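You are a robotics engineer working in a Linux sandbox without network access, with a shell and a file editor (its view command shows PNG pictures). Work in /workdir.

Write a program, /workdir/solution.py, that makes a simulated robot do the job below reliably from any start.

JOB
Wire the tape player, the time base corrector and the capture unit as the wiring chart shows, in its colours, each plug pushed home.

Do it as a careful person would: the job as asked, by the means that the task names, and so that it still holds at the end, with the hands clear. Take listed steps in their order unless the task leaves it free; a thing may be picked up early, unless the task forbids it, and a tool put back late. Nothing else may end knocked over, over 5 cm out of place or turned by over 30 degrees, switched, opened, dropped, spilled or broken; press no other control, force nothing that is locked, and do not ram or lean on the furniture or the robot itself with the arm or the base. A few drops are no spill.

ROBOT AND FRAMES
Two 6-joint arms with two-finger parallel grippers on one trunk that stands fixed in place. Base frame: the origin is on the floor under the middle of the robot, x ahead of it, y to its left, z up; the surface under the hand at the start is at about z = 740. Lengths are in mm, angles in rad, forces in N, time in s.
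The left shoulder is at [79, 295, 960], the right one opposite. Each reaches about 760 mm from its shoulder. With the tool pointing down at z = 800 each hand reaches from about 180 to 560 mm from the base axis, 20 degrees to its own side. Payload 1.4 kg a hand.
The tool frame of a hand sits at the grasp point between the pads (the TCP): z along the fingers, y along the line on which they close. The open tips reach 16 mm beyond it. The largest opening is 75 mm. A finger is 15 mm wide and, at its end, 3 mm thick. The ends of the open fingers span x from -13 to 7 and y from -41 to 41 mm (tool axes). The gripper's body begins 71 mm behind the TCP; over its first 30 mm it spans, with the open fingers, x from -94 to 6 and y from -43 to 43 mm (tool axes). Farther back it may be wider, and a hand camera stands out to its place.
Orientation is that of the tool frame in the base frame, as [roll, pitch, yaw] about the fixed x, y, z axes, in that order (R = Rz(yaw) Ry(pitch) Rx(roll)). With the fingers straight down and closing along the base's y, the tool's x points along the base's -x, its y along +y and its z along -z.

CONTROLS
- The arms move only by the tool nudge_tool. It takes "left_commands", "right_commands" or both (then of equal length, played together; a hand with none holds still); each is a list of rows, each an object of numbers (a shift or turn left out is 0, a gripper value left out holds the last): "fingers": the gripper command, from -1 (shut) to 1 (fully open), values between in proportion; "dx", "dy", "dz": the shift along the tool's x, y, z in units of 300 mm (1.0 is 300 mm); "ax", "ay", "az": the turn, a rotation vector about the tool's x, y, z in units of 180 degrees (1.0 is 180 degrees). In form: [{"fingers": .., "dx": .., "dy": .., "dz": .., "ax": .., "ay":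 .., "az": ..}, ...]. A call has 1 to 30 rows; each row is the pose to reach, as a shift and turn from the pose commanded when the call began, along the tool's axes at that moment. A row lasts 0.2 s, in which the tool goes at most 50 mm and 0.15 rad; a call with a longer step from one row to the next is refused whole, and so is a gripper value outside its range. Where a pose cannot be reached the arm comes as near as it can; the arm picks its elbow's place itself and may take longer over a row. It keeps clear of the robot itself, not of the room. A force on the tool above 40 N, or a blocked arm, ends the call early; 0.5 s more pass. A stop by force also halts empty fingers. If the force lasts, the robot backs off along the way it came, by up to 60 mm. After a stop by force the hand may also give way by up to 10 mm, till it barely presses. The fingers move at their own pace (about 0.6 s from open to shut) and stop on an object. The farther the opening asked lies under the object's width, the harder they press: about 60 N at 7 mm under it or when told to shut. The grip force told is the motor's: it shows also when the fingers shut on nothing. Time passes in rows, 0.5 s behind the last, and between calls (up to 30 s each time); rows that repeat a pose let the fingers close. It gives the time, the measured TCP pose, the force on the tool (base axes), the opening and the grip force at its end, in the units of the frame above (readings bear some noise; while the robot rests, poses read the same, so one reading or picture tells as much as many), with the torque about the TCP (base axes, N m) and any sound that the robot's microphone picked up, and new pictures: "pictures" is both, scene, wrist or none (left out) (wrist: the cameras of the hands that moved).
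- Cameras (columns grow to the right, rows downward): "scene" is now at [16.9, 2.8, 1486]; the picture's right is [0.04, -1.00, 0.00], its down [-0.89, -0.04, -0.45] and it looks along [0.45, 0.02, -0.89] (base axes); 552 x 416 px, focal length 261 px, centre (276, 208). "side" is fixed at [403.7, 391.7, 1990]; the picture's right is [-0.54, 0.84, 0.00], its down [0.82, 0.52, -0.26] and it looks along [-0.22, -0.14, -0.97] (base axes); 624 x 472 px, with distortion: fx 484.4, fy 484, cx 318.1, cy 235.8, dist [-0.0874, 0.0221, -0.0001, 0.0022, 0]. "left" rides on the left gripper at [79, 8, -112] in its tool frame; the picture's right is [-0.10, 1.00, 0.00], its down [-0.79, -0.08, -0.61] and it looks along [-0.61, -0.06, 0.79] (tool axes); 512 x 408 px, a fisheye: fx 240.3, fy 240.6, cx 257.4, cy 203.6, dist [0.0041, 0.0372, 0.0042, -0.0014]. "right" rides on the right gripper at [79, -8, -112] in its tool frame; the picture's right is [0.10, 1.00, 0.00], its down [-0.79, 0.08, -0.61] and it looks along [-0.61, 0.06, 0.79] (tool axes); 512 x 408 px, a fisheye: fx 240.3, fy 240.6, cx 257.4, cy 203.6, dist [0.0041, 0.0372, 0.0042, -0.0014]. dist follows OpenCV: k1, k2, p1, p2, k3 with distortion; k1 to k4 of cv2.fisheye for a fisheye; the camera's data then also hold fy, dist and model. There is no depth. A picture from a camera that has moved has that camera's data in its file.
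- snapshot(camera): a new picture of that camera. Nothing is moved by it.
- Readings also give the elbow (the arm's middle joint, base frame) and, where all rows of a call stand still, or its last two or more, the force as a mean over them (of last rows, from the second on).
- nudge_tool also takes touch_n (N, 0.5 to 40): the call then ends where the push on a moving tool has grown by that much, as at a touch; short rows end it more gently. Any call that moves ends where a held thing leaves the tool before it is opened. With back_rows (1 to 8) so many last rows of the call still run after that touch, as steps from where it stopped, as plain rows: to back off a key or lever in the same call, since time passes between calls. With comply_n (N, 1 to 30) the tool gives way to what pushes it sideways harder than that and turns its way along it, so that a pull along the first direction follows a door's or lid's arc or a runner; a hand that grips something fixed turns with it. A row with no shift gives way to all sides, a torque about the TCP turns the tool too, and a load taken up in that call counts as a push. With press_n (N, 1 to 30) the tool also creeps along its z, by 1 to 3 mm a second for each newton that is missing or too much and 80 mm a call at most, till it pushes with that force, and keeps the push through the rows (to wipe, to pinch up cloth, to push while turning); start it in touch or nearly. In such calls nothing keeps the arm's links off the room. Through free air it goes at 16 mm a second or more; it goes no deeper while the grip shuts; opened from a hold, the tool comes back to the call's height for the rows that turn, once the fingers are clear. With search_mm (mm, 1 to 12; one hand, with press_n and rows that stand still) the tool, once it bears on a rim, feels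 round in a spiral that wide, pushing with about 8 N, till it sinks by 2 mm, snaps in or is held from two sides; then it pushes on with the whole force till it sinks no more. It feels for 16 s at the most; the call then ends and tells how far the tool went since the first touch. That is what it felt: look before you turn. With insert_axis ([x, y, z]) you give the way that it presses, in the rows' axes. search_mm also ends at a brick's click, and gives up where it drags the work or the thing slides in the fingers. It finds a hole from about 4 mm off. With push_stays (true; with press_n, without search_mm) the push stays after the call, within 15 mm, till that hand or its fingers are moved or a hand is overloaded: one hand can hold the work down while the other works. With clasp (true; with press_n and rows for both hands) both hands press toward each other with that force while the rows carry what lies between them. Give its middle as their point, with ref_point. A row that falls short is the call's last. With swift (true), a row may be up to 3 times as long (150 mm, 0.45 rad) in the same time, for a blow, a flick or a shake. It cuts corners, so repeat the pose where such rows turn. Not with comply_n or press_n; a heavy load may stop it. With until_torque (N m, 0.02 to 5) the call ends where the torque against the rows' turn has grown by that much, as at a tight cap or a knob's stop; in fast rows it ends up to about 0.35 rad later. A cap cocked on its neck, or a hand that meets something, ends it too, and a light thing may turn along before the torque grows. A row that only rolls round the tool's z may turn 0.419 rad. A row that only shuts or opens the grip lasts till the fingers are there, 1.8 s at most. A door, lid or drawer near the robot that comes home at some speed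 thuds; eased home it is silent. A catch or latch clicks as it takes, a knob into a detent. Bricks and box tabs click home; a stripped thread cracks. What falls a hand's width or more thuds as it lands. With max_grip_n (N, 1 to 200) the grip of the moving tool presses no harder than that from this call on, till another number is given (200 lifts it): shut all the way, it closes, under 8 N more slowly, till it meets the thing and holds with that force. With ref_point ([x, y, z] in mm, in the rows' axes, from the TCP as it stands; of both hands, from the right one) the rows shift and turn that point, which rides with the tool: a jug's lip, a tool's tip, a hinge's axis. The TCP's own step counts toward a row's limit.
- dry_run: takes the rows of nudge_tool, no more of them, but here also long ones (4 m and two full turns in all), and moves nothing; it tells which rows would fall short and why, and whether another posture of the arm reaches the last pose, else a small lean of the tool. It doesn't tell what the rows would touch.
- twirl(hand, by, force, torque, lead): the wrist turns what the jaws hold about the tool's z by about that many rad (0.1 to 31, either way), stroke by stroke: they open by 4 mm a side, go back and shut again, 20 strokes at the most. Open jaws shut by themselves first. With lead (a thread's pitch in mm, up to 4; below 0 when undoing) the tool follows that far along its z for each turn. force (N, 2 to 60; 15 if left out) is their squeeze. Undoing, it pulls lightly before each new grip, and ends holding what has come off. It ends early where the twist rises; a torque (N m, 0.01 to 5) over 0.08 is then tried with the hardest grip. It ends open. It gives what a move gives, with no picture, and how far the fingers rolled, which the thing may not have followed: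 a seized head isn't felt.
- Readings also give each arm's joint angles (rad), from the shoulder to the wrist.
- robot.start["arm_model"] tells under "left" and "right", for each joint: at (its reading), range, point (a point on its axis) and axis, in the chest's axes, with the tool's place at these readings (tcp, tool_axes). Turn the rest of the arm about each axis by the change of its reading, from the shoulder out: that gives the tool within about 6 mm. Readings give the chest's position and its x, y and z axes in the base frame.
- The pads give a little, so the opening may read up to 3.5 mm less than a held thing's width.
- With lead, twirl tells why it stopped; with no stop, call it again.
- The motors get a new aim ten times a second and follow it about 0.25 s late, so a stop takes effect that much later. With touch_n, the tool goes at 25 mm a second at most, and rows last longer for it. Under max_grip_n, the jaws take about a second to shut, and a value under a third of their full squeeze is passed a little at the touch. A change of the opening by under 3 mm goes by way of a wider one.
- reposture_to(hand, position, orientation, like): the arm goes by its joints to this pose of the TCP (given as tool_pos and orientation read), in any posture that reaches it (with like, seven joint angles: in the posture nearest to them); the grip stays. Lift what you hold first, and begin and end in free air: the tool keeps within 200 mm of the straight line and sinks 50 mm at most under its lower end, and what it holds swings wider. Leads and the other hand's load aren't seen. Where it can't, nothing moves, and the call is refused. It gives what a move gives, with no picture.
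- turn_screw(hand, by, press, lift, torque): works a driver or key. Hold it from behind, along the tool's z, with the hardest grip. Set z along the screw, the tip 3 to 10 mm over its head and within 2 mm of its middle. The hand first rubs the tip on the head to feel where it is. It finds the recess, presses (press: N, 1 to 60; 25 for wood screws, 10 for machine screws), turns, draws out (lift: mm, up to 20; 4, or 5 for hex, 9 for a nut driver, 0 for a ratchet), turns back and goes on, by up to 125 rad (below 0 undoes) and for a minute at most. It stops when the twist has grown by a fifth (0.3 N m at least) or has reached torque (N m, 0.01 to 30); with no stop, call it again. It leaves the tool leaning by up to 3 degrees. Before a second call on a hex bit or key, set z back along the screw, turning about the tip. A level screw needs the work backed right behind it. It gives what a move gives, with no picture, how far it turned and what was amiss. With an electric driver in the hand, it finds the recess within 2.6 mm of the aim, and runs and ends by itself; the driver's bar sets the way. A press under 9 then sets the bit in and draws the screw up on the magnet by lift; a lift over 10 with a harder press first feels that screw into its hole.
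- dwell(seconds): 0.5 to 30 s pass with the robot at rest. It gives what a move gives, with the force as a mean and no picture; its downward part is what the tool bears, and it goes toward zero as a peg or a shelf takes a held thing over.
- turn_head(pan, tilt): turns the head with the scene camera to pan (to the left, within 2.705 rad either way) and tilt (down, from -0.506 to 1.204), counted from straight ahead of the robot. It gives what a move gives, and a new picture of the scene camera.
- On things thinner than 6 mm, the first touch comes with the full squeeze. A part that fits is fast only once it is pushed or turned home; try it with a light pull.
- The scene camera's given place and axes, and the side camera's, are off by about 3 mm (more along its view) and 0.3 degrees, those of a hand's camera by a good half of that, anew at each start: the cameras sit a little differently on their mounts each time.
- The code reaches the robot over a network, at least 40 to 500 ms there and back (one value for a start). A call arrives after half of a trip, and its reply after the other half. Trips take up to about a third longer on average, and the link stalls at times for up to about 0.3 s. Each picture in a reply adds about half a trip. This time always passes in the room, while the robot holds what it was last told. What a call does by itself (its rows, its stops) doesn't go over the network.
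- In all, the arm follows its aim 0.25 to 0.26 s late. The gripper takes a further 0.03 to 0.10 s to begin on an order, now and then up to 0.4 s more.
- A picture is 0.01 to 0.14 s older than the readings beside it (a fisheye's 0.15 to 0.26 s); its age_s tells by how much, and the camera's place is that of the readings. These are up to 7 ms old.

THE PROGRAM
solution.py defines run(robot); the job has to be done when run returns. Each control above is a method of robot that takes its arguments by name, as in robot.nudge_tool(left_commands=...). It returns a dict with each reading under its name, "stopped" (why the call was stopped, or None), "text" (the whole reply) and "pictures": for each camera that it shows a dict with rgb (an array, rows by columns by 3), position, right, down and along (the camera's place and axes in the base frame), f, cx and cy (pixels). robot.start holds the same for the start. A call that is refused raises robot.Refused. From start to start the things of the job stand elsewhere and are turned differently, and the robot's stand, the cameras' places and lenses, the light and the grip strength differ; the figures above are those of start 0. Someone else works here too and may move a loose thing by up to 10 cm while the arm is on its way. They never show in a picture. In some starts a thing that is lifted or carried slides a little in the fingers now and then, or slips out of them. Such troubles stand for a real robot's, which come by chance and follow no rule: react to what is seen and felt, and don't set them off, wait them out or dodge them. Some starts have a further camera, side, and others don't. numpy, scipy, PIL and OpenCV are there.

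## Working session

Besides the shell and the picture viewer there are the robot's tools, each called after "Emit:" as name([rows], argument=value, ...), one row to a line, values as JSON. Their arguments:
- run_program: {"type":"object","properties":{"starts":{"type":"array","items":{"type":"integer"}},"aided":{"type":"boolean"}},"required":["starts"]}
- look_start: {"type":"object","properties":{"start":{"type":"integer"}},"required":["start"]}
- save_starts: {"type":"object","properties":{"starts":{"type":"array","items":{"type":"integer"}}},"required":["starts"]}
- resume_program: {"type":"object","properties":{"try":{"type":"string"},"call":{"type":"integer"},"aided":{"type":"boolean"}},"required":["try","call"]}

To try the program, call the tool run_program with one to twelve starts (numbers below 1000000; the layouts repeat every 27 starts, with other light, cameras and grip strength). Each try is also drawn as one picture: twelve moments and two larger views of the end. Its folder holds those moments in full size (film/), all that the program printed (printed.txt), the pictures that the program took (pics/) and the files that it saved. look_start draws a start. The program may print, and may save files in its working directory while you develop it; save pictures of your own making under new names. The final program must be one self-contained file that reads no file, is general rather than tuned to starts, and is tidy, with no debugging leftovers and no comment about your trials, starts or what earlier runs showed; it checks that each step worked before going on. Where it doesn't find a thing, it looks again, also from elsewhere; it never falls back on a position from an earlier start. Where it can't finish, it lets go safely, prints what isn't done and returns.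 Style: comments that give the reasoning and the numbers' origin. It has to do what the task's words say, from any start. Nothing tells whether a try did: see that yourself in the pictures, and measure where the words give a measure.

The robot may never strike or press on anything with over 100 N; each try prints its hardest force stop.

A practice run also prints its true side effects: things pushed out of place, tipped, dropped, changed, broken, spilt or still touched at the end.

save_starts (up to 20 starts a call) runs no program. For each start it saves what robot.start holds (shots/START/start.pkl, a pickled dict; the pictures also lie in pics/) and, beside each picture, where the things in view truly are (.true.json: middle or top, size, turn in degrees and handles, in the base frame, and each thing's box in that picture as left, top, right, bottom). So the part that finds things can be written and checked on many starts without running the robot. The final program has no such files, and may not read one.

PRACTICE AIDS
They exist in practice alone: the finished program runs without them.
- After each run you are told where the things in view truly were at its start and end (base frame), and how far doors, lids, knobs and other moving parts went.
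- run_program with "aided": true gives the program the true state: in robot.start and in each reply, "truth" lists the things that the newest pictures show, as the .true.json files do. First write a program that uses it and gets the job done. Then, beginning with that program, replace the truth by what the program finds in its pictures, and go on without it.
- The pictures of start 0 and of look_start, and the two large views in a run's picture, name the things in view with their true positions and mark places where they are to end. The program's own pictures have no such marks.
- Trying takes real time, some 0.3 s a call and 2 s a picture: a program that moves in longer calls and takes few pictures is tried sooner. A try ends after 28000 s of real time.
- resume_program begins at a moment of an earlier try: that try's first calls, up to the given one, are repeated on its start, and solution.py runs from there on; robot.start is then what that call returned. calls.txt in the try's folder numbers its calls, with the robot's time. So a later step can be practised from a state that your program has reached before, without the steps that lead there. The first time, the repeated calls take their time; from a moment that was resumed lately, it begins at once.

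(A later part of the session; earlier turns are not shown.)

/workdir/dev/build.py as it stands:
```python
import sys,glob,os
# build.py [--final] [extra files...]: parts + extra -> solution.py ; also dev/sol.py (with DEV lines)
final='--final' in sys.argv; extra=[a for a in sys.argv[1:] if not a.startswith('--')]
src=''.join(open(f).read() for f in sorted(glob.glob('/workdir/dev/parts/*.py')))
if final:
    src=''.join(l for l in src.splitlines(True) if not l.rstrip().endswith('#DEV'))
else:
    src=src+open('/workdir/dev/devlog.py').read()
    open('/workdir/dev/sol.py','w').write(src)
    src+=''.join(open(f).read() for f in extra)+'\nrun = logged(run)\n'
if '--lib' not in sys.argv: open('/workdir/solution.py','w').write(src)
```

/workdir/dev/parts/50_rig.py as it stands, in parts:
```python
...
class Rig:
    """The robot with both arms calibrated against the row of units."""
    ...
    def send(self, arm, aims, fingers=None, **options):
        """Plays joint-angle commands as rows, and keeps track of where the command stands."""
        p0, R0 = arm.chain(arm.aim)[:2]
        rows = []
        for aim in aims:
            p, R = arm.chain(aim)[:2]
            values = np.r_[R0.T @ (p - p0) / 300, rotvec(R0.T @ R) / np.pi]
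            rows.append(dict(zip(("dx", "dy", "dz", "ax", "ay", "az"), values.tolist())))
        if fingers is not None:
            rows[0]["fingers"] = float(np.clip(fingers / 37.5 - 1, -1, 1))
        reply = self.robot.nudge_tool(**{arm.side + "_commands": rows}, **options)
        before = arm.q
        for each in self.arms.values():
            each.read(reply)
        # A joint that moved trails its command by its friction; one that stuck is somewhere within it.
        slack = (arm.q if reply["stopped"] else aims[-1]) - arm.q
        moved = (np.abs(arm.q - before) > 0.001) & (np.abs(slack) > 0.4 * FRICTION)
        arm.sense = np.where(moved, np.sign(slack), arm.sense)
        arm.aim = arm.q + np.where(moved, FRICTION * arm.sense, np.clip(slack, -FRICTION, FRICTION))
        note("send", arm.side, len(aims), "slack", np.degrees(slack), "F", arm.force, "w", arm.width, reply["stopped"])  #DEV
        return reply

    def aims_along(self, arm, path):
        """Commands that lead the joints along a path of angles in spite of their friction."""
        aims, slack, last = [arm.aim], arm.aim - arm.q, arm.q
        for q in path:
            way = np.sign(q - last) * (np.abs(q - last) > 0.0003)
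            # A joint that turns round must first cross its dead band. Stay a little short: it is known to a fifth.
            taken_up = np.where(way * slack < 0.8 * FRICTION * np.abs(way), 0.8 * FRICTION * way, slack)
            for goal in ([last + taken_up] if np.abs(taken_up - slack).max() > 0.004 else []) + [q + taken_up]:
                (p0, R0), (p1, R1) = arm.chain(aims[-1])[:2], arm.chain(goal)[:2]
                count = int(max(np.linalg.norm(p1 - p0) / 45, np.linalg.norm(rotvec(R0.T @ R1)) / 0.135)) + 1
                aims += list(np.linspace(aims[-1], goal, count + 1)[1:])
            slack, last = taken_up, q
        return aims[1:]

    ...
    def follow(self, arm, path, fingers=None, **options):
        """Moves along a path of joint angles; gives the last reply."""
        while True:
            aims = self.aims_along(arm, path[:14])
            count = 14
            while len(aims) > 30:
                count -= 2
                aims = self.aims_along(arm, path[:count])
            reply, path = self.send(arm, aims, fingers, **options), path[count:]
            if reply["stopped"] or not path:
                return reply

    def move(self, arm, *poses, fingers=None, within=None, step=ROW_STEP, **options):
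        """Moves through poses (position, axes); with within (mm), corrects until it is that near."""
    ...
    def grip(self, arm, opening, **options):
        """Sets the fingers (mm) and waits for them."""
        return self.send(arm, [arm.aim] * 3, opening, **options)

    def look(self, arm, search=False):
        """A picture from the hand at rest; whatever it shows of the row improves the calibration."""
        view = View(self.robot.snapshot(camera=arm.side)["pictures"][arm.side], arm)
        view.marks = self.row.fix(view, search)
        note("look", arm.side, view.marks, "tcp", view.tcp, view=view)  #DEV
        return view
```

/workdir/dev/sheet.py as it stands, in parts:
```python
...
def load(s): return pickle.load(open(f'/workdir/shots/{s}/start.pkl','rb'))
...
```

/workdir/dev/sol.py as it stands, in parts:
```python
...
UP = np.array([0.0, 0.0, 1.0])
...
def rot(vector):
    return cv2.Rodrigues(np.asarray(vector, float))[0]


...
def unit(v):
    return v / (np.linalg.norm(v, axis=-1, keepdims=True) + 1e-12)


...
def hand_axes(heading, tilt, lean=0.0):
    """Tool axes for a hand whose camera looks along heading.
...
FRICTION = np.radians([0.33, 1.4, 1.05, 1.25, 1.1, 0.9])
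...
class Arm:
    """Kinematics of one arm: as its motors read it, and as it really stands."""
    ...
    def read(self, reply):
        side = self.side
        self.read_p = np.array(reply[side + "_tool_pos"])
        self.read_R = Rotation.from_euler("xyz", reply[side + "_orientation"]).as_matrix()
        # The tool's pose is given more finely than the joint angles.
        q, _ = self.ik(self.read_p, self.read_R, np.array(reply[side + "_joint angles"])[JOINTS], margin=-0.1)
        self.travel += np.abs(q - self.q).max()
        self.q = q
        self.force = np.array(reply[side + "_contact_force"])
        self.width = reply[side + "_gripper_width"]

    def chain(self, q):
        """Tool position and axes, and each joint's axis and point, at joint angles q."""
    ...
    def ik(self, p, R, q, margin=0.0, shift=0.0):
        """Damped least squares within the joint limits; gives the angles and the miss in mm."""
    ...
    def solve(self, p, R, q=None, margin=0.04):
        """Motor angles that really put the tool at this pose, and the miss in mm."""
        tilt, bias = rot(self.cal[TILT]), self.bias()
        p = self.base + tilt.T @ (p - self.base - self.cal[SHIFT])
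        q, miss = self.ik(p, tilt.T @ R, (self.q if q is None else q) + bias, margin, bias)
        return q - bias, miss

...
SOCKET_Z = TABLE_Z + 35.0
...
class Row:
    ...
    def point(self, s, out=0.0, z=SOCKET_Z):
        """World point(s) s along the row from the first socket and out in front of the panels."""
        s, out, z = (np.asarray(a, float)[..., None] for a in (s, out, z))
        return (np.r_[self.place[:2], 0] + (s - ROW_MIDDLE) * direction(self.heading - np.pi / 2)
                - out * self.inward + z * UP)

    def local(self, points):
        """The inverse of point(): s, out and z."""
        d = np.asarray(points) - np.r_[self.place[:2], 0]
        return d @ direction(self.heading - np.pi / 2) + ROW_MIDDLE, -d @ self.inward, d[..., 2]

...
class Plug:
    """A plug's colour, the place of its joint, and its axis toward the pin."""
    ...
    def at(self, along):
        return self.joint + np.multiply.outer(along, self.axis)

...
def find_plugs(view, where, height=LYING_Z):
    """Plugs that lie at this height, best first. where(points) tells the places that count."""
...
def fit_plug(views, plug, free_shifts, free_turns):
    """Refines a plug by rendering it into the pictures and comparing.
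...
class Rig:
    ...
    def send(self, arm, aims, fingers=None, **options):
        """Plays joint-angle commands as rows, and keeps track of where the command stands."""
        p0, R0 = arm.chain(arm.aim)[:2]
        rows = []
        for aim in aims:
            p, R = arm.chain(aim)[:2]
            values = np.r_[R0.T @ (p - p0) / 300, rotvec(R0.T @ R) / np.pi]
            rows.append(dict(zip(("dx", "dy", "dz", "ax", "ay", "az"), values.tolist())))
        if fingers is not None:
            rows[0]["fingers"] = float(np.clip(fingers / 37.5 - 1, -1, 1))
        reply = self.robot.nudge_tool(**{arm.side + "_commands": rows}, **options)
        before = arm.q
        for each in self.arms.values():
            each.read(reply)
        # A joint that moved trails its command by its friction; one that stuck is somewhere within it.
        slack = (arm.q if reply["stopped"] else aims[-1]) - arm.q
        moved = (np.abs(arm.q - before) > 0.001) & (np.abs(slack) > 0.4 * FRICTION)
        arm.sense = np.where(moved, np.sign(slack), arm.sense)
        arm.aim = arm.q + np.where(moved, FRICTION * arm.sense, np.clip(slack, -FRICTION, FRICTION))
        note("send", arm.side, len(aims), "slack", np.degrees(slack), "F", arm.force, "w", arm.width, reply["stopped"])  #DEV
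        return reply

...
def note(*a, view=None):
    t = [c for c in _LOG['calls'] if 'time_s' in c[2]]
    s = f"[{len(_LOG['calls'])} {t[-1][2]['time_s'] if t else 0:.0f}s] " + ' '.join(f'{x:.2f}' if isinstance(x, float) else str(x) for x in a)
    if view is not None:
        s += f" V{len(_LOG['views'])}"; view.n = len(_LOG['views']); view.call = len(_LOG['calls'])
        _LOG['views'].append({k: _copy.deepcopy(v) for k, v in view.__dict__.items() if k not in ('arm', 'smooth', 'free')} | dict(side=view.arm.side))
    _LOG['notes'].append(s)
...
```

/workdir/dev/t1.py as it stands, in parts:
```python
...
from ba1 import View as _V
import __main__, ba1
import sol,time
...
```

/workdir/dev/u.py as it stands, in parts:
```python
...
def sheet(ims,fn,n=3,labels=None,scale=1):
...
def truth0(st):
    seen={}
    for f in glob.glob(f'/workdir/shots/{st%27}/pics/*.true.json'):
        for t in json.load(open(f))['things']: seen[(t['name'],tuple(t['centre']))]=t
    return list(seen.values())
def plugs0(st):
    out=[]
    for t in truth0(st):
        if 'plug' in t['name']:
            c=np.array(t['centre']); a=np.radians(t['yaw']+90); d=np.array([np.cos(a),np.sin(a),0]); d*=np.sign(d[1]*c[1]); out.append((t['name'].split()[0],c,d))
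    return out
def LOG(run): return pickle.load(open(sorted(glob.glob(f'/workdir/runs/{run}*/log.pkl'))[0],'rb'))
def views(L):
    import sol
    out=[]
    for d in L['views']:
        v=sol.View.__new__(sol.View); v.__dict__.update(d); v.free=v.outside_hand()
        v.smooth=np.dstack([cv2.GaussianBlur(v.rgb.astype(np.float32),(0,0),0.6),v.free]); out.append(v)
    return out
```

```bash
cd /workdir/dev; cat > r1.py <<'E'
from u import *
import sol
S=pickle.load(open('../shots/0/start.pkl','rb')); a=sol.Arm(S,'left'); D=np.radians
def ok(p,h,t,lean=0):
    q=np.array([-np.arctan2(p[1]-300,p[0]-60),.5,2.0,.7,1.57,0]); q[5]=np.clip(h+q[0],-2,2)
    q,m=a.ik(np.array(p,float),sol.hand_axes(h,D(t),lean),q,0.08); return m<1,q
print('left arm: heading range at tilt 35, z=758')
for y in (450,350,250,150,50,-50,-150,-250):
    s=f'{y:5d} '
    for x in (200,280,360,440,520):
        H=[h for h in range(-180,181,10) if ok([x,y,758],D(h),35)[0]]
        s+=f'{str((H[0],H[-1],len(H)==(H[-1]-H[0])//10+1)) if H else "-":22s}'
    print(s)
print('socket reach (min y) at z=786')
for x in (400,440,480,520,545):
    Y=[y for y in range(-400,400,10) if ok([x,y,786],0,35)[0]]
    print(x,Y[0],ok([x,Y[0]+30,786],0,35)[1], min(y for y in range(-400,400,10) if ok([x,y,786],0,35,D(-25))[0]))
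E
python3 r1.py; python3 -c "
from u import *
for st in range(27):
    print(st,' '.join(f'{c[0]}({p[0]:.0f},{p[1]:.0f})' for c,p,d in sorted(plugs0(st),key=lambda t:-t[1][1])))
for st in range(27):
    S=pickle.load(open(f'../shots/{st}/start.pkl','rb')); print(np.round(S['chest position']).tolist(),end='')
"
```

```text
left arm: heading range at tilt 35, z=758
  450 (-40, 140, False)     (-60, 130, True)      (-70, 120, True)      (-80, 120, True)      (-80, 120, True)      
  350 (-60, 100, False)     (-80, 100, True)      (-80, 100, True)      (-90, 100, True)      (-90, 100, True)      
  250 (-100, 60, False)     (-100, 80, True)      (-100, 80, True)      (-100, 90, True)      (-100, 90, True)      
  150 (-140, 40, False)     (-130, 60, True)      (-120, 70, True)      (-120, 80, True)      (-120, 80, True)      
   50 (-150, 30, True)      (-140, 50, True)      (-140, 60, True)      (-130, 60, True)      (-110, 60, True)      
  -50 (-160, 30, True)      (-150, 40, True)      (-150, 50, True)      (-130, 50, True)      (-100, 20, True)      
 -150 (-170, 30, True)      (-160, 30, True)      (-130, 20, True)      (-100, 0, True)       -                     
 -250 (-140, -10, True)     (-120, -20, True)     (-90, -40, True)      -                     -                     
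socket reach (min y) at z=786
400 -180 [1.01 1.13 0.91 0.75 2.08 0.92] -270
440 -160 [0.93 1.15 0.87 0.73 2.05 0.83] -250
480 -130 [0.84 1.15 0.88 0.68 2.01 0.74] -220
520 -100 [0.75 1.18 0.83 0.66 1.97 0.65] -190
545 -70 [0.67 1.16 0.86 0.62 1.94 0.58] -170
0 w(255,374) w(213,368) y(303,267) y(340,249) r(286,-145) r(327,-155) y(352,-353) y(312,-365)
1 w(363,278) w(323,261) y(522,247) y(482,233) y(332,-335) y(370,-359) r(454,-374) r(492,-378)
2 w(247,358) y(408,332) y(446,314) w(272,309) r(389,-245) r(431,-245) y(362,-334) y(403,-343)
3 w(292,220) y(386,220) w(252,217) y(423,201) y(358,-392) y(318,-401) r(479,-425) r(446,-451)
4 w(356,275) y(478,267) w(316,265) y(436,260) y(341,-232) y(300,-239) r(517,-356) r(558,-372)
5 y(360,340) y(397,319) w(277,251) w(318,250) y(227,-169) y(262,-192) r(404,-282) r(439,-307)
6 w(304,273) w(346,269) y(485,239) y(444,232) r(442,-168) r(400,-171) y(356,-325) y(398,-331)
7 y(414,192) y(376,174) w(309,141) w(269,127) r(428,-314) r(390,-336) y(278,-398) y(317,-419)
8 w(265,235) w(224,225) y(374,148) y(333,140) r(386,-434) r(396,-453) y(307,-457) y(271,-478)
9 w(360,345) w(318,337) y(445,262) y(483,239) r(421,-123) r(463,-131) y(427,-292) y(462,-315)
10 y(376,373) y(417,362) w(277,305) w(319,300) r(411,-250) r(449,-267) y(322,-278) y(363,-287)
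11 w(311,286) w(270,279) y(396,253) y(354,246) y(299,-356) y(258,-358) r(424,-435) r(465,-437)
12 w(272,386) w(312,374) y(395,250) y(437,238) r(413,-135) y(264,-138) y(292,-147) r(376,-157)
13 y(413,365) y(374,347) w(300,332) w(258,328) r(471,-195) y(291,-199) r(419,-204) y(333,-213)
14 y(472,304) y(430,301) w(308,220) w(270,201) r(397,-383) r(437,-395) y(393,-462) y(434,-470)
15 w(275,327) w(310,293) y(336,243) y(294,240) r(411,-303) r(447,-324) y(346,-344) y(305,-354)
16 w(285,283) y(400,270) y(440,257) w(308,205) r(481,-250) r(448,-275) y(311,-309) y(351,-320)
17 y(361,251) y(319,246) w(256,179) w(215,168) y(322,-438) y(288,-463) r(461,-477) r(426,-500)
18 w(254,202) y(402,202) w(297,199) y(442,189) r(407,-317) r(365,-327) y(366,-518) y(407,-522)
19 y(434,255) y(474,243) w(324,175) w(364,172) r(447,-233) y(356,-243) r(393,-255) y(318,-258)
20 y(403,365) y(362,360) w(298,316) w(256,315) y(299,-215) y(260,-230) r(422,-304) r(461,-318)
21 w(351,241) w(310,233) y(446,202) y(487,194) y(325,-436) r(460,-444) y(309,-453) r(420,-461)
22 y(406,228) y(366,214) w(256,180) w(262,148) y(311,-235) y(273,-254) r(471,-404) r(432,-418)
23 y(305,319) y(347,313) w(216,310) w(258,306) y(218,-175) y(256,-193) r(374,-328) r(409,-351)
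24 w(305,358) w(347,358) y(442,175) y(483,168) r(459,-234) r(418,-239) y(382,-379) y(419,-398)
25 w(210,350) w(252,347) y(303,241) y(342,227) y(253,-227) y(212,-233) r(462,-371) r(424,-389)
26 y(468,318) y(426,317) w(314,212) w(354,201) y(325,-228) y(365,-239) r(427,-282) r(464,-301)
[0.0, -0.0, 960.0][0.0, 0.0, 960.0][0.0, 0.0, 960.0][0.0, 0.0, 960.0][-0.0, 0.0, 960.0][0.0, -0.0, 960.0][0.0, -0.0, 960.0][0.0, -0.0, 960.0][0.0, -0.0, 960.0][-0.0, -0.0, 960.0][0.0, 0.0, 960.0][-0.0, -0.0, 960.0][0.0, -0.0, 960.0][-0.0, 0.0, 960.0][0.0, 0.0, 960.0][-0.0, -0.0, 960.0][-0.0, 0.0, 960.0][-0.0, 0.0, 960.0][0.0, -0.0, 960.0][0.0, -0.0, 960.0][0.0, 0.0, 960.0][0.0, -0.0, 960.0][0.0, 0.0, 960.0][0.0, -0.0, 960.0][0.0, 0.0, 960.0][-0.0, 0.0, 960.0][0.0, -0.0, 960.0]
```

```bash
cd /workdir/dev; python3 -c "
from u import *
for st in range(27):
    T=truth0(st); c=[t for t in T if 'chart' in t['name']]
    P=plugs0(st); ym=max(p[1] for _,p,_ in P)
    print(st,[(t['centre'],t['size'],t['yaw']) for t in c],ym, sorted(set(t['name'] for t in T if 'plug' not in t['name'] and 'lead' not in t['name'])))
"; python3 -c "
from u import *
" 2>/dev/null; ls /workdir/shots/12/pics /workdir/shots/7/pics
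```

```text
0 [] 374.0 []
1 [([434.0, 634.0, 873.0], [420.0, 193.0, 265.0], -78.0)] 278.0 ['wiring chart']
2 [] 358.0 []
3 [] 220.0 []
4 [([434.0, 634.0, 873.0], [420.0, 193.0, 265.0], -78.0)] 275.0 ['wiring chart']
5 [] 340.0 []
6 [] 273.0 []
7 [] 192.0 []
8 [] 235.0 []
9 [] 345.0 []
10 [] 373.0 []
11 [] 286.0 []
12 [] 386.0 []
13 [] 365.0 []
14 [] 304.0 []
15 [] 327.0 []
16 [] 283.0 []
17 [] 251.0 []
18 [] 202.0 []
19 [] 255.0 []
20 [] 365.0 []
21 [] 241.0 []
22 [] 228.0 []
23 [] 319.0 []
24 [([427.0, 643.0, 873.0], [420.0, 193.0, 265.0], -78.0)] 358.0 ['wiring chart']
25 [] 350.0 []
26 [] 318.0 []
/workdir/shots/12/pics:
000_left.json
000_left.png
000_left.true.json
000_right.json
000_right.png
000_right.true.json
000_scene.json
000_scene.png
000_scene.true.json
000_side.json
000_side.png
000_side.true.json

/workdir/shots/7/pics:
000_left.json
000_left.png
000_left.true.json
000_right.json
000_right.png
000_right.true.json
000_scene.json
000_scene.png
000_scene.true.json
000_side.json
000_side.png
000_side.true.json
```

View /workdir/runs/006_start0/film.png

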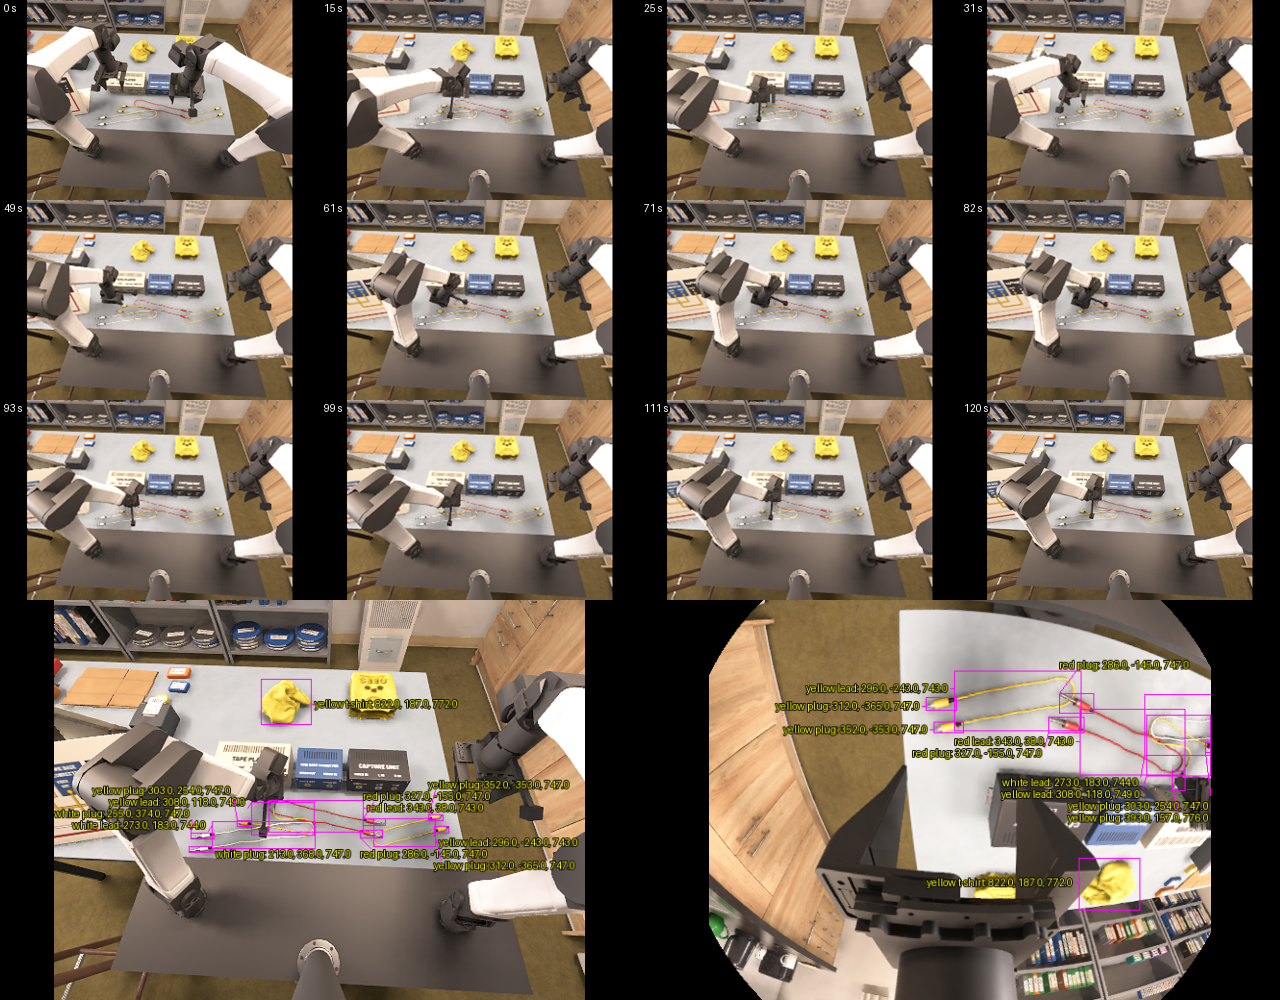

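```bash
cd /workdir/dev
python3 - <<'E'
s=open('parts/50_rig.py').read()
a=s.index("        # A joint that moved trails"); b=s.index('        note("send"')
s=s[:a]+'''        # Where the command stands is known by adding up the rows, but not after a stop. A joint that
        # moved trails it by its friction, so that puts the reckoning right again bit by bit.
        slack = (arm.q if reply["stopped"] else aims[-1]) - arm.q
        moved = (np.abs(arm.q - before) > 0.006) & (np.abs(slack) > 0.4 * FRICTION)
        arm.sense = np.where(moved, np.sign(slack), arm.sense)
        arm.aim = arm.q + slack + 0.4 * moved * (FRICTION * arm.sense - slack)
'''+s[b:]
a=s.index("            # A joint that turns round"); b=s.index("            for goal in")
s=s[:a]+'''            way = np.where(np.abs(q - mark) > 0.003, np.sign(q - mark), 0)
            mark = np.where(way, q, mark)
            taken_up = np.where(way, 0.95 * FRICTION * way, slack)  # a joint that turns round first crosses its dead band
'''+s[b:]
s=s.replace("            way = np.sign(q - last) * (np.abs(q - last) > 0.0003)\n","")
s=s.replace("aims, slack, last = [arm.aim], arm.aim - arm.q, arm.q","aims, slack, last, mark = [arm.aim], arm.aim - arm.q, arm.q, arm.q")
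s=s.replace("> 0.004 else","> 0.012 else")
s=s.replace("while len(aims) > 30:","while len(aims) > 27:")
s=s.replace("            reply, path = self.send(arm, aims, fingers, **options), path[count:]\n","            path = path[count:]\n            reply = self.send(arm, aims + aims[-1:] * 3, fingers, **options)  # three more rows let it come to rest\n")
open('parts/50_rig.py','w').write(s)
E
cat > x3.py <<'E'
D=np.radians
def setup(robot):
    rig=Rig(robot)
    L,R=rig.arms['left'],rig.arms['right']
    for a in (L,R): rig.move(a,(np.array([300,a.sign*300,990.]),hand_axes(0,0)))
    for a in (R,L):
        rig.move(a,(np.array([340,a.sign*120,910.]),hand_axes(0,D(33)))); rig.look(a,True)
        if a is R: rig.move(a,(np.array([300,a.sign*330,990.]),hand_axes(0,0)))
    return rig
flat=lambda p,V:fit_plug(V,p,[[2,0,0],[0,2,0]],[[0,0,.1]])
def truth(rig):
    r=rig.robot.snapshot(camera='left'); note('truth',[(t['name'][0],t['centre'],t['yaw'],t.get('tilt')) for t in r.get('truth',[]) if 'plug' in t['name'] and t['centre'][2]>752])
def grab(rig,a,p):
    for h in (0,-.05,-.1,-.15,-.2,-.25):
        Rg=hand_axes(p.heading+h,D(35))
        if a.solve(p.at(4)+UP*10,Rg,np.array([0,.5,2,.7,1.9,1.5]),margin=.06)[1]<1: break
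    note('h',h)
    rig.move(a,(p.at(4)+UP*80,Rg),fingers=28); v=rig.look(a)
    Q=find_plugs(v,lambda x:np.linalg.norm(x-p.joint,axis=1)<40)
    p=flat(min(Q,key=lambda q:np.linalg.norm(q.joint-p.joint)),[v]); note(p)
    rig.move(a,(p.at(4)+UP*26,Rg),within=1.5)
    rig.move(a,(p.at(4)+UP*10.5,Rg)); note('at',a.pose()[0]-p.at(4))
    rig.grip(a,0); t,Rt=a.pose(); rig.look(a)
    ax=unit(np.cross(Rt[:,1],UP)); ax*=np.sign(ax@p.axis)
    j=Rt.T@(p.joint-t); j[1]=0; ax=Rt.T@ax
    note('inhand',j,ax)
    rig.move(a,(t+UP*45,Rg)); rig.look(a)
    return Plug(p.colour,j,ax)
def put(rig,a,held,s):
    row=rig.row
    def pose(gap,ds=0,dz=0):
        R=hand_axes(row.heading,D(35)); R=rot(np.cross(R@held.axis,row.inward))@R
        return row.point(s+ds,gap,SOCKET_Z+dz)-R@held.at(held.length),R
    def tip(): t,R=a.pose(); return np.array(row.local(t+R@held.at(held.length)))-[s,0,SOCKET_Z]
    rig.move(a,pose(50,0,15)); rig.look(a)
    rig.move(a,pose(22),within=1.5); rig.look(a)
    rig.move(a,pose(6)); rig.look(a); note('tip',tip()); truth(rig)
    r=rig.send(a,[a.aim]*3,press_n=15,search_mm=6,insert_axis=held.axis.tolist()); note('tip',tip()); rig.look(a); note('tip',tip()); truth(rig)
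    r=rig.send(a,[a.aim]*12,press_n=28,insert_axis=held.axis.tolist()); note('tip',tip()); rig.look(a); truth(rig)
    rig.grip(a,26); rig.look(a); truth(rig)
    t,R=a.pose(); rig.move(a,(t+UP*50-row.inward*20,R)); rig.look(a); truth(rig)
def run(robot):
    rig=setup(robot); row=rig.row; a=rig.arms['left']
    where=lambda p:(p[:,0]>170)&(row.local(p)[1]>15)&(abs(p[:,1])<500)
    for col,s in (('white',0),('yellow',161.5)):
        rig.move(a,(row.point(30,150,900),hand_axes(row.heading,D(0))),fingers=75); v=rig.look(a)
        P=find_plugs(v,where); note(P)
        p=flat(max([q for q in P if q.colour==col and q.score>0.75],key=lambda q:q.joint[1]),[v])
        put(rig,a,grab(rig,a,p),s)
E
python3 build.py x3.py
```

```text
(no output)
```

Emit:
run_program(starts=[0], aided=true)

```text
start 0: the program ran to its end; ended at 186 s after 85 calls; force stops 0; side effects: none; picture: runs/008_start0/film.png
truly, at the start (base frame, mm): white lead middle [275.0, 184.0, 744.0]; white plug middle [213.0, 368.0, 747.0], turned 13.0 degrees; white plug middle [255.0, 374.0, 747.0], turned 14.0 degrees; red lead middle [344.0, 38.0, 743.0]; red plug middle [286.0, -145.0, 747.0], turned -12.0 degrees; red plug middle [327.0, -155.0, 747.0], turned 162.0 degrees; yellow lead middle [315.0, 137.0, 743.0]; yellow plug middle [303.0, 267.0, 747.0], turned -2.0 degrees; yellow plug middle [340.0, 249.0, 747.0], turned -166.0 degrees; yellow lead middle [296.0, -243.0, 743.0]; yellow plug middle [312.0, -365.0, 747.0], turned 28.0 degrees; yellow plug middle [352.0, -353.0, 747.0], turned -171.0 degrees
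truly, at the end (base frame, mm): white lead middle [274.0, 180.0, 745.0]; white plug middle [213.0, 369.0, 747.0], turned 14.0 degrees; white plug middle [358.0, 351.0, 747.0], turned -44.0 degrees; red lead middle [344.0, 38.0, 743.0]; red plug middle [286.0, -145.0, 747.0], turned -11.0 degrees; red plug middle [327.0, -155.0, 747.0], turned 162.0 degrees; yellow lead middle [311.0, 133.0, 743.0]; yellow plug middle [284.0, 263.0, 747.0], turned -178.0 degrees; yellow plug middle [334.0, 244.0, 747.0], turned -162.0 degrees; yellow lead middle [296.0, -243.0, 743.0]; yellow plug middle [312.0, -365.0, 747.0], turned 28.0 degrees; yellow plug middle [352.0, -353.0, 747.0], turned -171.0 degrees; yellow t-shirt middle [822.0, 187.0, 772.0], its own corners (two of the hem, then the upper outer ends) [[846.0, 214.0, 741.0], [836.0, 155.0, 741.0], [851.0, 95.0, 741.0], [777.0, 233.0, 741.0]], the middle of its top edge [810.0, 170.0, 798.0], 20% lying open
```

```bash
cd /workdir/dev; cut -c1-260 ../runs/008_start0/notes.txt
```

```text
[1 2s] send left 8 slack [-0.17 -1.03  1.05  0.6  -1.14 -0.69] F [ 2.3 -0.3  0.1] w 74.90 None
[2 6s] send right 15 slack [-0.59  0.52 -0.72 -1.46 -0.83 -1.16] F [-1.4  0.7 -1. ] w 75.00 None
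[3 10s] send right 12 slack [-0.03  0.69  0.72 -0.92  0.56  0.62] F [ 0.6 -0.6  0.8] w 75.00 None
[4 10s] look right 13 tcp [ 337.45 -116.8   906.78] V0
[5 15s] send right 14 slack [ 0.07  0.65 -0.86  0.77  0.83 -0.25] F [-2.   1.2 -1.9] w 75.00 None
[6 18s] send left 12 slack [ 0.49  0.56  0.66 -0.68  1.01  1.07] F [ 0.6 -0.5  1.8] w 74.90 None
[7 18s] look left 16 tcp [343.78 127.6  897.42] V1
[8 22s] send left 12 slack [-0.42  1.36 -0.88  0.91 -0.68 -1.41] F [-2.3 -0.5 -1.4] w 74.90 None
[9 22s] look left 3 tcp [286.33 276.61 906.75] V2
[9 22s] [<white [211.4 334.9 747. ] h107.1 p0.0 s0.94>, <white [253.7 343.6 747. ] h95.7 p0.0 s0.92>, <red [ 299.4 -126.8  747. ] h-105.7 p0.0 s0.88>, <red [ 336.8 -134.   747. ] h-95.7 p0.0 s0.88>, <yellow [298.3 245.8 747. ] h90.0 p0.0 s0.87>, <yellow [337.4
[9 22s] h 0
[10 31s] send left 19 slack [ 0.25  0.65  0.81 -0.67  1.15  1.07] F [0.6 0.2 1.1] w 28.10 None
[11 34s] send left 9 slack [0.34 1.22 0.99 0.87 0.99 0.92] F [0.3 0.7 0.5] w 28.10 None
[12 34s] look left 0 tcp [250.34 347.37 826.59] V3
[12 34s] <white [254.1 354.  747. ] h106.9 p0.0 s0.88>
[13 37s] send left 6 slack [-0.11  1.3   0.49 -0.43  0.9  -0.58] F [-0.2 -0.4  0.6] w 28.10 None
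[13 37s]   off [-1.29  0.99 -1.22] [ 0.14 -0.15  0.09]
[14 39s] send left 5 slack [ 0.45  1.32 -0.37  0.99  0.92 -0.45] F [-1.   0.4  0.4] w 28.10 None
[14 39s]   off [3.69 0.64 1.36] [ 0.03 -0.26 -0.09]
[15 41s] send left 5 slack [ 0.32  1.18  1.18 -1.04  0.87  0.49] F [0.3 1.3 1.5] w 28.10 None
[15 41s]   off [ 1.63 -0.2   0.  ] [ 0.08 -0.25  0.03]
[16 42s] send left 5 slack [ 0.24  1.12  0.82 -0.55  0.8  -0.71] F [ 0.4 -1.5  0.5] w 28.10 None
[16 42s]   off [ 0.85 -0.01 -0.65] [ 0.08 -0.34 -0.07]
[17 44s] send left 4 slack [ 0.03  2.31  1.12 -2.81  0.46 -0.73] F [-0.3 -2.4 11.2] w 28.50 None
[17 44s] at [-2.07  0.21 14.32]
[18 46s] send left 3 slack [-0.03  1.82  1.03 -1.27  0.19 -0.54] F [-1.3 -1.5 10.9] w 12.50 None
[19 46s] look left 0 tcp [253.67 358.73 760.84] V4
[19 46s] inhand [11.85  0.    8.53] [-0.81  0.    0.58]
[20 48s] send left 6 slack [-0.3  -0.11 -0.97  2.02 -0.84 -0.84] F [ 0.  -0.9 -2. ] w 12.40 None
[21 48s] look left 0 tcp [260.86 358.06 809.13] V5
[22 53s]    TEXT left hand out of reach, approached as far as the arm can: row 15 (row 15: the arm would meet the robot's body; short by 13.0 mm and 0.052 rad)
[22 53s] send left 20 slack [ -2.02   1.93   1.26  -4.    -7.69 -12.36] F [ 1.  -0.9 -0.4] w 12.40 None
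[23 55s]    TEXT left hand out of reach, approached as far as the arm can: row 4 (row 4: the arm would meet the robot's body; short by 5.0 mm and 0.122 rad)
[23 55s] send left 11 slack [ -4.85   5.16  -2.43  -6.03 -20.08 -30.56] F [ 1.5 -1.4  0.1] w 12.40 None
[24 55s] look left 5 tcp [309.56 326.61 803.26] V6
[25 59s] send left 12 slack [  0.1    6.53  -5.79   0.18 -11.01 -15.18] F [-1.9 -1.   1.7] w 12.40 None
[25 59s]   off [-17.41  18.34   5.39] [-0.29 -2.42 17.82]
[26 61s] send left 8 slack [ 0.7   4.49 -3.92  2.53 -6.49 -9.52] F [-1.7 -1.   0.1] w 12.40 None
[26 61s]   off [-8.51 10.23  4.2 ] [-0.6  -1.7  10.59]
[27 63s] send left 6 slack [ 0.65  3.26 -2.74  2.63 -4.48 -6.21] F [-1.6 -0.6  1.4] w 12.40 None
[27 63s]   off [-2.64  7.27  3.91] [-0.26 -1.6   6.68]
[28 65s] send left 5 slack [ 0.72  2.25 -2.35  2.82 -2.85 -3.99] F [-2.2 -0.4  0.5] w 12.40 None
[28 65s]   off [-1.69  4.64  1.36] [-0.29 -1.15  4.  ]
[29 67s] send left 5 slack [ 0.58  2.09 -1.68  2.75 -2.69 -2.82] F [-2.1  0.   0.6] w 12.40 None
[29 67s]   off [2.62 4.82 3.41] [ 0.31 -1.57  2.81]
[30 69s] send left 5 slack [ 0.74  1.72 -1.25  3.03 -2.11 -2.03] F [-1.5 -0.6  2.5] w 12.40 None
[31 69s] look left 7 tcp [364.34 320.89 793.05] V7
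[32 72s] send left 5 slack [ 0.88  2.02 -1.21  4.07 -2.09 -1.39] F [-2.1  0.2  0.8] w 12.40 None
[33 72s] look left 7 tcp [384.62 322.09 796.76] V8
[33 72s] tip [-8.95 -6.32 11.21]
[34 72s] truth [('w', [397.0, 329.0, 789.0], -63.0, 94)]
[35 93s]    TEXT the left tool went since the first touch: [2.8, 0.9, 0.3]
[35 93s] send left 3 slack [  2.21  -8.73  17.88 -21.98  -0.01  -0.05] F [-8.5 -1.7 -1. ] w 12.40 None
[35 93s] tip [-13.01 -11.34 -14.12]
[36 93s] look left 0 tcp [394.67 327.06 786.36] V9
[36 93s] tip [-12.31 -11.31 -14.01]
[37 93s] truth [('w', [402.0, 329.0, 775.0], -136.0, 78)]
[38 97s] send left 12 slack [  1.14 -12.22  23.73 -31.32  -0.09  -0.72] F [-26.1  -3.6  12.5] w 12.40 None
[38 97s] tip [ -9.6   -3.33 -18.84]
[39 97s] look left 0 tcp [392.71 324.6  790.75] V10
[40 97s] truth [('w', [396.0, 328.0, 779.0], -150.0, 66)]
[41 100s] send left 3 slack [  0.63  -8.02  15.07 -19.94   0.43  -1.73] F [-26.2  -4.9  13. ] w 26.10 None
[42 100s] look left 0 tcp [392.98 319.54 791.6 ] V11
[43 100s] truth []
[44 104s] send left 8 slack [  0.07 -10.66  10.51   1.26   0.29  -0.94] F [-3.3 -1.8 -1.4] w 26.50 None
[45 104s] look left 0 tcp [415.05 326.88 829.19] V12
[46 104s] truth []
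[47 108s] send left 10 slack [ 1.8  -5.43  1.92 19.64 -1.56  2.01] F [ 2.7 -0.1 -0.1] w 74.70 None
[48 108s] look left 7 tcp [361.39 295.42 883.83] V13
[48 108s] [<white [367.5 318.2 747. ] h24.3 p0.0 s0.95>, <yellow [340.8 230.4 747. ] h100.0 p0.0 s0.87>, <yellow [299.5 245.1 747. ] h70.0 p0.0 s0.82>, <white [298.1  35.5 747. ] h-65.7 p0.0 s0.73>, <white [295.8 278.7 747. ] h152.9 p0.0 s0.70>, <white [283.4 
[48 108s] h 0
[49 116s] send left 22 slack [ 4.86 -4.39  0.63 15.7  -4.54  6.01] F [-0.8  0.5 -0.1] w 28.20 None
[50 116s] look left 4 tcp [358.97 263.17 815.5 ] V14
[50 116s] <yellow [303.6 245.7 747. ] h86.8 p0.0 s0.79>
[51 120s] send left 8 slack [ 4.   -4.29  4.43  6.69 -5.53  4.31] F [1.1 0.6 1.6] w 28.20 None
[51 120s]   off [41.9  12.3  -9.82] [ 2.47 -5.02  0.56]
[52 121s] send left 5 slack [ 2.79 -4.94  2.19  7.1  -4.24  3.13] F [ 2.5  0.2 -1.3] w 28.20 None
[52 121s]   off [23.62 10.19 -8.66] [ 1.87 -3.19  0.33]
[53 123s] send left 5 slack [ 2.19 -3.55  1.65  5.35 -3.07  2.24] F [ 2.1  0.4 -1.3] w 28.50 None
[53 123s]   off [16.41  7.04 -5.6 ] [ 0.99 -2.42  0.54]
[54 125s] send left 5 slack [ 1.28 -3.3   1.5   4.03 -2.39  1.48] F [ 1.2 -0.2 -0.7] w 28.50 None
[54 125s]   off [10.31  3.67 -5.46] [ 0.74 -1.46  0.3 ]
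[55 127s] send left 5 slack [ 0.87 -3.28  1.59  2.66 -2.14  1.11] F [ 2.4 -0.3 -1.3] w 28.50 None
[55 127s]   off [ 5.54  3.28 -5.09] [ 0.97 -0.41  0.22]
[56 129s] send left 5 slack [ 0.49 -3.32  1.63  2.13 -2.    0.91] F [ 2.  -0.6 -0.7] w 28.50 None
[57 131s] send left 5 slack [ 0.43 -0.46  2.2  -1.63 -2.13  1.08] F [0.5 0.9 7.5] w 28.50 None
[57 131s] at [2.46 2.72 7.82]
[58 132s] send left 3 slack [ 0.27 -0.54  2.4  -0.73 -2.12  0.7 ] F [0.8 0.  9.5] w 0.00 None
[59 132s] look left 6 tcp [310.65 250.11 755.5 ] V15
[59 132s] inhand [9.11 0.   2.78] [-0.81 -0.    0.59]
[60 135s] send left 6 slack [-0.49 -3.45  1.02  0.92 -1.69 -0.59] F [-1.2 -0.5 -0.7] w 0.00 None
[61 135s] look left 4 tcp [317.76 245.23 797.48] V16
[62 141s] send left 19 slack [ 0.71 -0.42  1.79 -0.61 -0.69 -0.18] F [0.  0.  1.5] w 0.00 None
[63 141s] look left 12 tcp [356.8  156.01 793.05] V17
[64 144s] send left 5 slack [-0.01 -0.06  0.41 -1.56 -0.85 -0.03] F [-1.7  1.4  1. ] w 0.00 None
[64 144s]   off [ 4.72 -0.68 -2.39] [ 0.51  0.39 -0.47]
[65 145s] send left 5 slack [ 0.3  -2.48  1.71 -1.12  0.91  1.52] F [ 1.7 -0.7 -1.9] w 0.00 None
[65 145s]   off [ 1.97 -0.25 -3.12] [ 0.67  0.26 -0.48]
[66 147s] send left 5 slack [ 0.29 -2.5   1.64 -1.11  0.83  1.49] F [ 1.8 -1.  -0.8] w 0.00 None
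[66 147s]   off [ 1.36 -0.06 -3.6 ] [ 0.67  0.38 -0.48]
[67 149s] send left 5 slack [ 0.31 -2.49  1.61 -1.04  0.76  1.52] F [ 0.5 -1.  -0.6] w 0.00 None
[67 149s]   off [ 1.35  0.14 -3.6 ] [ 0.67  0.38 -0.48]
[68 151s] send left 5 slack [ 0.26 -2.42  1.38 -0.86  0.54  1.44] F [ 1.6 -0.9 -0.5] w 0.00 None
[68 151s]   off [ 0.36  0.64 -3.99] [ 0.77  0.37 -0.41]
[69 153s] send left 5 slack [ 0.24 -2.44  1.29  1.25 -1.03  1.4 ] F [ 1.6 -0.4 -1.3] w 0.00 None
[70 153s] look left 11 tcp [379.45 153.67 777.04] V18
[71 156s] send left 5 slack [ 0.2  -0.07 -0.04  1.24 -0.87 -0.01] F [-2.2  1.   1.1] w 0.00 None
[72 156s] look left 10 tcp [400.81 154.09 779.29] V19
[72 156s] tip [-0.1   2.32 -3.53]
[73 156s] truth []
[74 173s]    TEXT the left tool went since the first touch: [-6.0, 6.3, 13.1]
[74 173s] send left 3 slack [  4.04  -2.26  13.2  -19.14   4.57   4.83] F [-8.8  0.  -1.4] w 0.00 None
[74 173s] tip [-5.27 -4.77  6.02]
[75 173s] look left 10 tcp [408.01 160.   794.45] V20
[75 173s] tip [-4.19 -2.74  5.59]
[76 173s] truth []
[77 178s] send left 12 slack [  3.84  -8.31  22.13 -31.9    5.52   4.19] F [-25.    0.6  12.3] w 0.00 None
[77 178s] tip [-9.4   5.97  6.29]
[78 178s] look left 4 tcp [402.53 163.8  800.59] V21
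[79 178s] truth []
[80 181s] send left 3 slack [  1.75  -5.68  14.15 -19.43   6.46   3.17] F [-24.6  -3.1  11.2] w 25.70 None
[81 181s] look left 0 tcp [401.49 151.79 801.39] V22
[82 181s] truth []
[83 185s] send left 9 slack [  3.58 -10.    10.02  -2.66  -2.35   2.98] F [-2.8 -0.6 -3.7] w 25.80 None
[84 185s] look left 10 tcp [424.61 168.53 845.39] V23
[85 185s] truth []
```

```bash
cd /workdir/dev; cat > k1.py <<'E'
from u import *
import sol
def replay(run,side):
    L=LOG(run); a=sol.Arm(L['start'],side); p,R=a.read_p.copy(),a.read_R.copy(); out=[]
    for i,(n,k,r) in enumerate(L['calls']):
        if n!='nudge_tool' or side+'_commands' not in k: continue
        w=k[side+'_commands'][-1]; p=p+R@np.array([w['dx'],w['dy'],w['dz']])*300; R=R@sol.rot(np.array([w['ax'],w['ay'],w['az']])*np.pi)
        a.read(r); aim=a.ik(p,R,a.q)[0]; t,_,ax,pt=a.chain(a.q)
        J=np.vstack([np.cross(ax,t-pt).T/1000,ax.T])
        out.append((i+1,aim-a.q,J.T@np.r_[r.get(side+'_mean force',r[side+'_contact_force']),r[side+'_torque']],J.T@np.r_[r[side+'_contact_force'],r[side+'_torque']],a.q))
    return out
if __name__=='__main__':
    O=replay('007','left')[2:]
    S=np.array([o[1] for o in O]); 
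    for k in (2,3):
        T=np.array([o[k] for o in O])
        for j in range(6):
            c=np.polyfit(S[:,j],T[:,j],1); print(j,c,np.std(T[:,j]-np.polyval(c,S[:,j])).round(3),np.std(T[:,j]).round(3))
    for o in O[10:28:2]: print(np.degrees(o[1]),o[2])
    for o in replay('008','left')[:18]: print(o[0],np.degrees(o[1]),o[2])
E
python3 k1.py
```

```text
0 [-16.77  -0.  ] 0.149 0.157
1 [-14.77   0.03] 0.172 0.334
2 [-17.16   0.05] 0.236 0.313
3 [-0.17  0.04] 0.121 0.121
4 [3.86 0.02] 0.08 0.099
5 [-2.79 -0.01] 0.032 0.045
0 [-17.37  -0.01] 0.168 0.176
1 [-14.92   0.02] 0.182 0.342
2 [-17.43   0.02] 0.256 0.33
3 [-0.2   0.03] 0.132 0.132
4 [4.29 0.02] 0.086 0.108
5 [-2.93 -0.01] 0.033 0.048
[0.47 0.79 0.36 1.32 1.04 0.86] [-0.03 -0.25 -0.22 -0.08  0.01 -0.01]
[0.52 1.24 0.61 1.33 1.04 0.86] [-0.12 -0.09  0.3   0.25  0.07 -0.05]
[0.4  0.74 0.38 0.92 0.67 0.62] [-0.06  0.06  0.1   0.03  0.03 -0.02]
[ 0.35  0.07 -0.15  0.38  0.05  0.31] [-0.18  0.13  0.24  0.12  0.09 -0.07]
[ 0.21 -0.55 -0.71 -0.06 -0.43  0.06] [-0.14  0.08  0.4   0.29  0.06 -0.06]
[ 0.14 -1.28 -0.92 -0.94 -1.01 -0.51] [-0.11  0.25  0.24  0.07  0.01  0.02]
[ 0.12 -1.46 -1.07 -1.33 -0.98 -0.67] [ 0.45  0.37 -0.09 -0.26 -0.32  0.14]
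[ 0.07 -1.42 -0.94 -1.38 -0.75 -0.59] [ 0.2   0.8   0.65  0.1  -0.2   0.06]
[-0.1  -1.63 -1.15 -1.05 -1.03 -0.99] [ 0.06  0.03 -0.11 -0.1  -0.    0.07]
1 [-0.17 -1.03  1.05  0.6  -1.14 -0.69] [-0.08 -0.12 -0.7  -0.55  0.09  0.01]
6 [ 0.4   0.83  0.58 -0.99  1.04  0.98] [-0.06 -0.22 -0.27 -0.05  0.06 -0.08]
8 [-0.36  1.32 -1.07  0.83 -0.9  -1.35] [-0.12  0.16  0.62  0.33  0.14  0.03]
10 [ 0.24  0.71  0.71 -1.09  1.08  0.88] [-0.   -0.08 -0.01  0.17  0.07 -0.12]
11 [0.29 0.96 0.78 0.69 0.97 0.78] [-0.18 -0.12 -0.07  0.01  0.14  0.01]
13 [-0.09  0.96  0.17 -0.62  0.77 -0.64] [ 0.09 -0.25 -0.14  0.05 -0.03 -0.01]
14 [ 0.45  0.92 -0.91  0.79  0.73 -0.4 ] [-0.33  0.22  0.73  0.38  0.15 -0.01]
15 [ 0.32  0.8   0.63 -1.35  0.68  0.54] [-0.01 -0.17 -0.19  0.01  0.12 -0.08]
16 [ 0.25  0.75  0.33 -0.78  0.61 -0.82] [ 0.03 -0.24 -0.29 -0.08  0.04  0.02]
17 [ 0.05  1.88  0.51 -2.68  0.27 -0.75] [ 0.34 -1.64 -0.92  0.08  0.19  0.07]
18 [-0.01  1.76  0.46 -1.76 -0.01 -0.55] [ 0.31 -1.65 -0.69  0.37  0.24 -0.05]
20 [-0.33 -0.18 -1.34  1.29 -1.05 -0.9 ] [ 0.09  0.23  0.2  -0.05 -0.13  0.04]
22 [ -2.03   2.15   0.94  -4.7   -7.81 -12.32] [ 0.19  0.02 -0.22 -0.09 -0.12  0.07]
23 [ -4.91   5.72  -3.3   -6.08 -22.75 -34.32] [ 0.35 -0.22 -0.61 -0.31 -0.21  0.11]
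25 [  0.77   6.59  -7.42   1.13 -19.92 -28.8 ] [ 0.2   0.01  0.49  0.27 -0.11  0.02]
26 [  1.85   6.22  -7.53   5.18 -17.96 -29.32] [ 0.15  0.1   0.61  0.31 -0.09  0.05]
27 [  2.33   6.01  -7.64   6.39 -17.58 -29.27] [ 0.11  0.11  0.65  0.33 -0.02  0.04]
28 [  2.73   5.61  -8.02   7.32 -16.95 -29.09] [ 0.14  0.08  0.6   0.3  -0.04  0.08]
```

```bash
cd /workdir/dev; python3 -c "
from u import *
L=LOG('008'); V=views(L)
sel=[3,4,5,7,8,9,10,11]
sheet([V[i].rgb[70:270,150:370] for i in sel],'a.png',4,sel,1.8)
"
```

```text
(no output)
```

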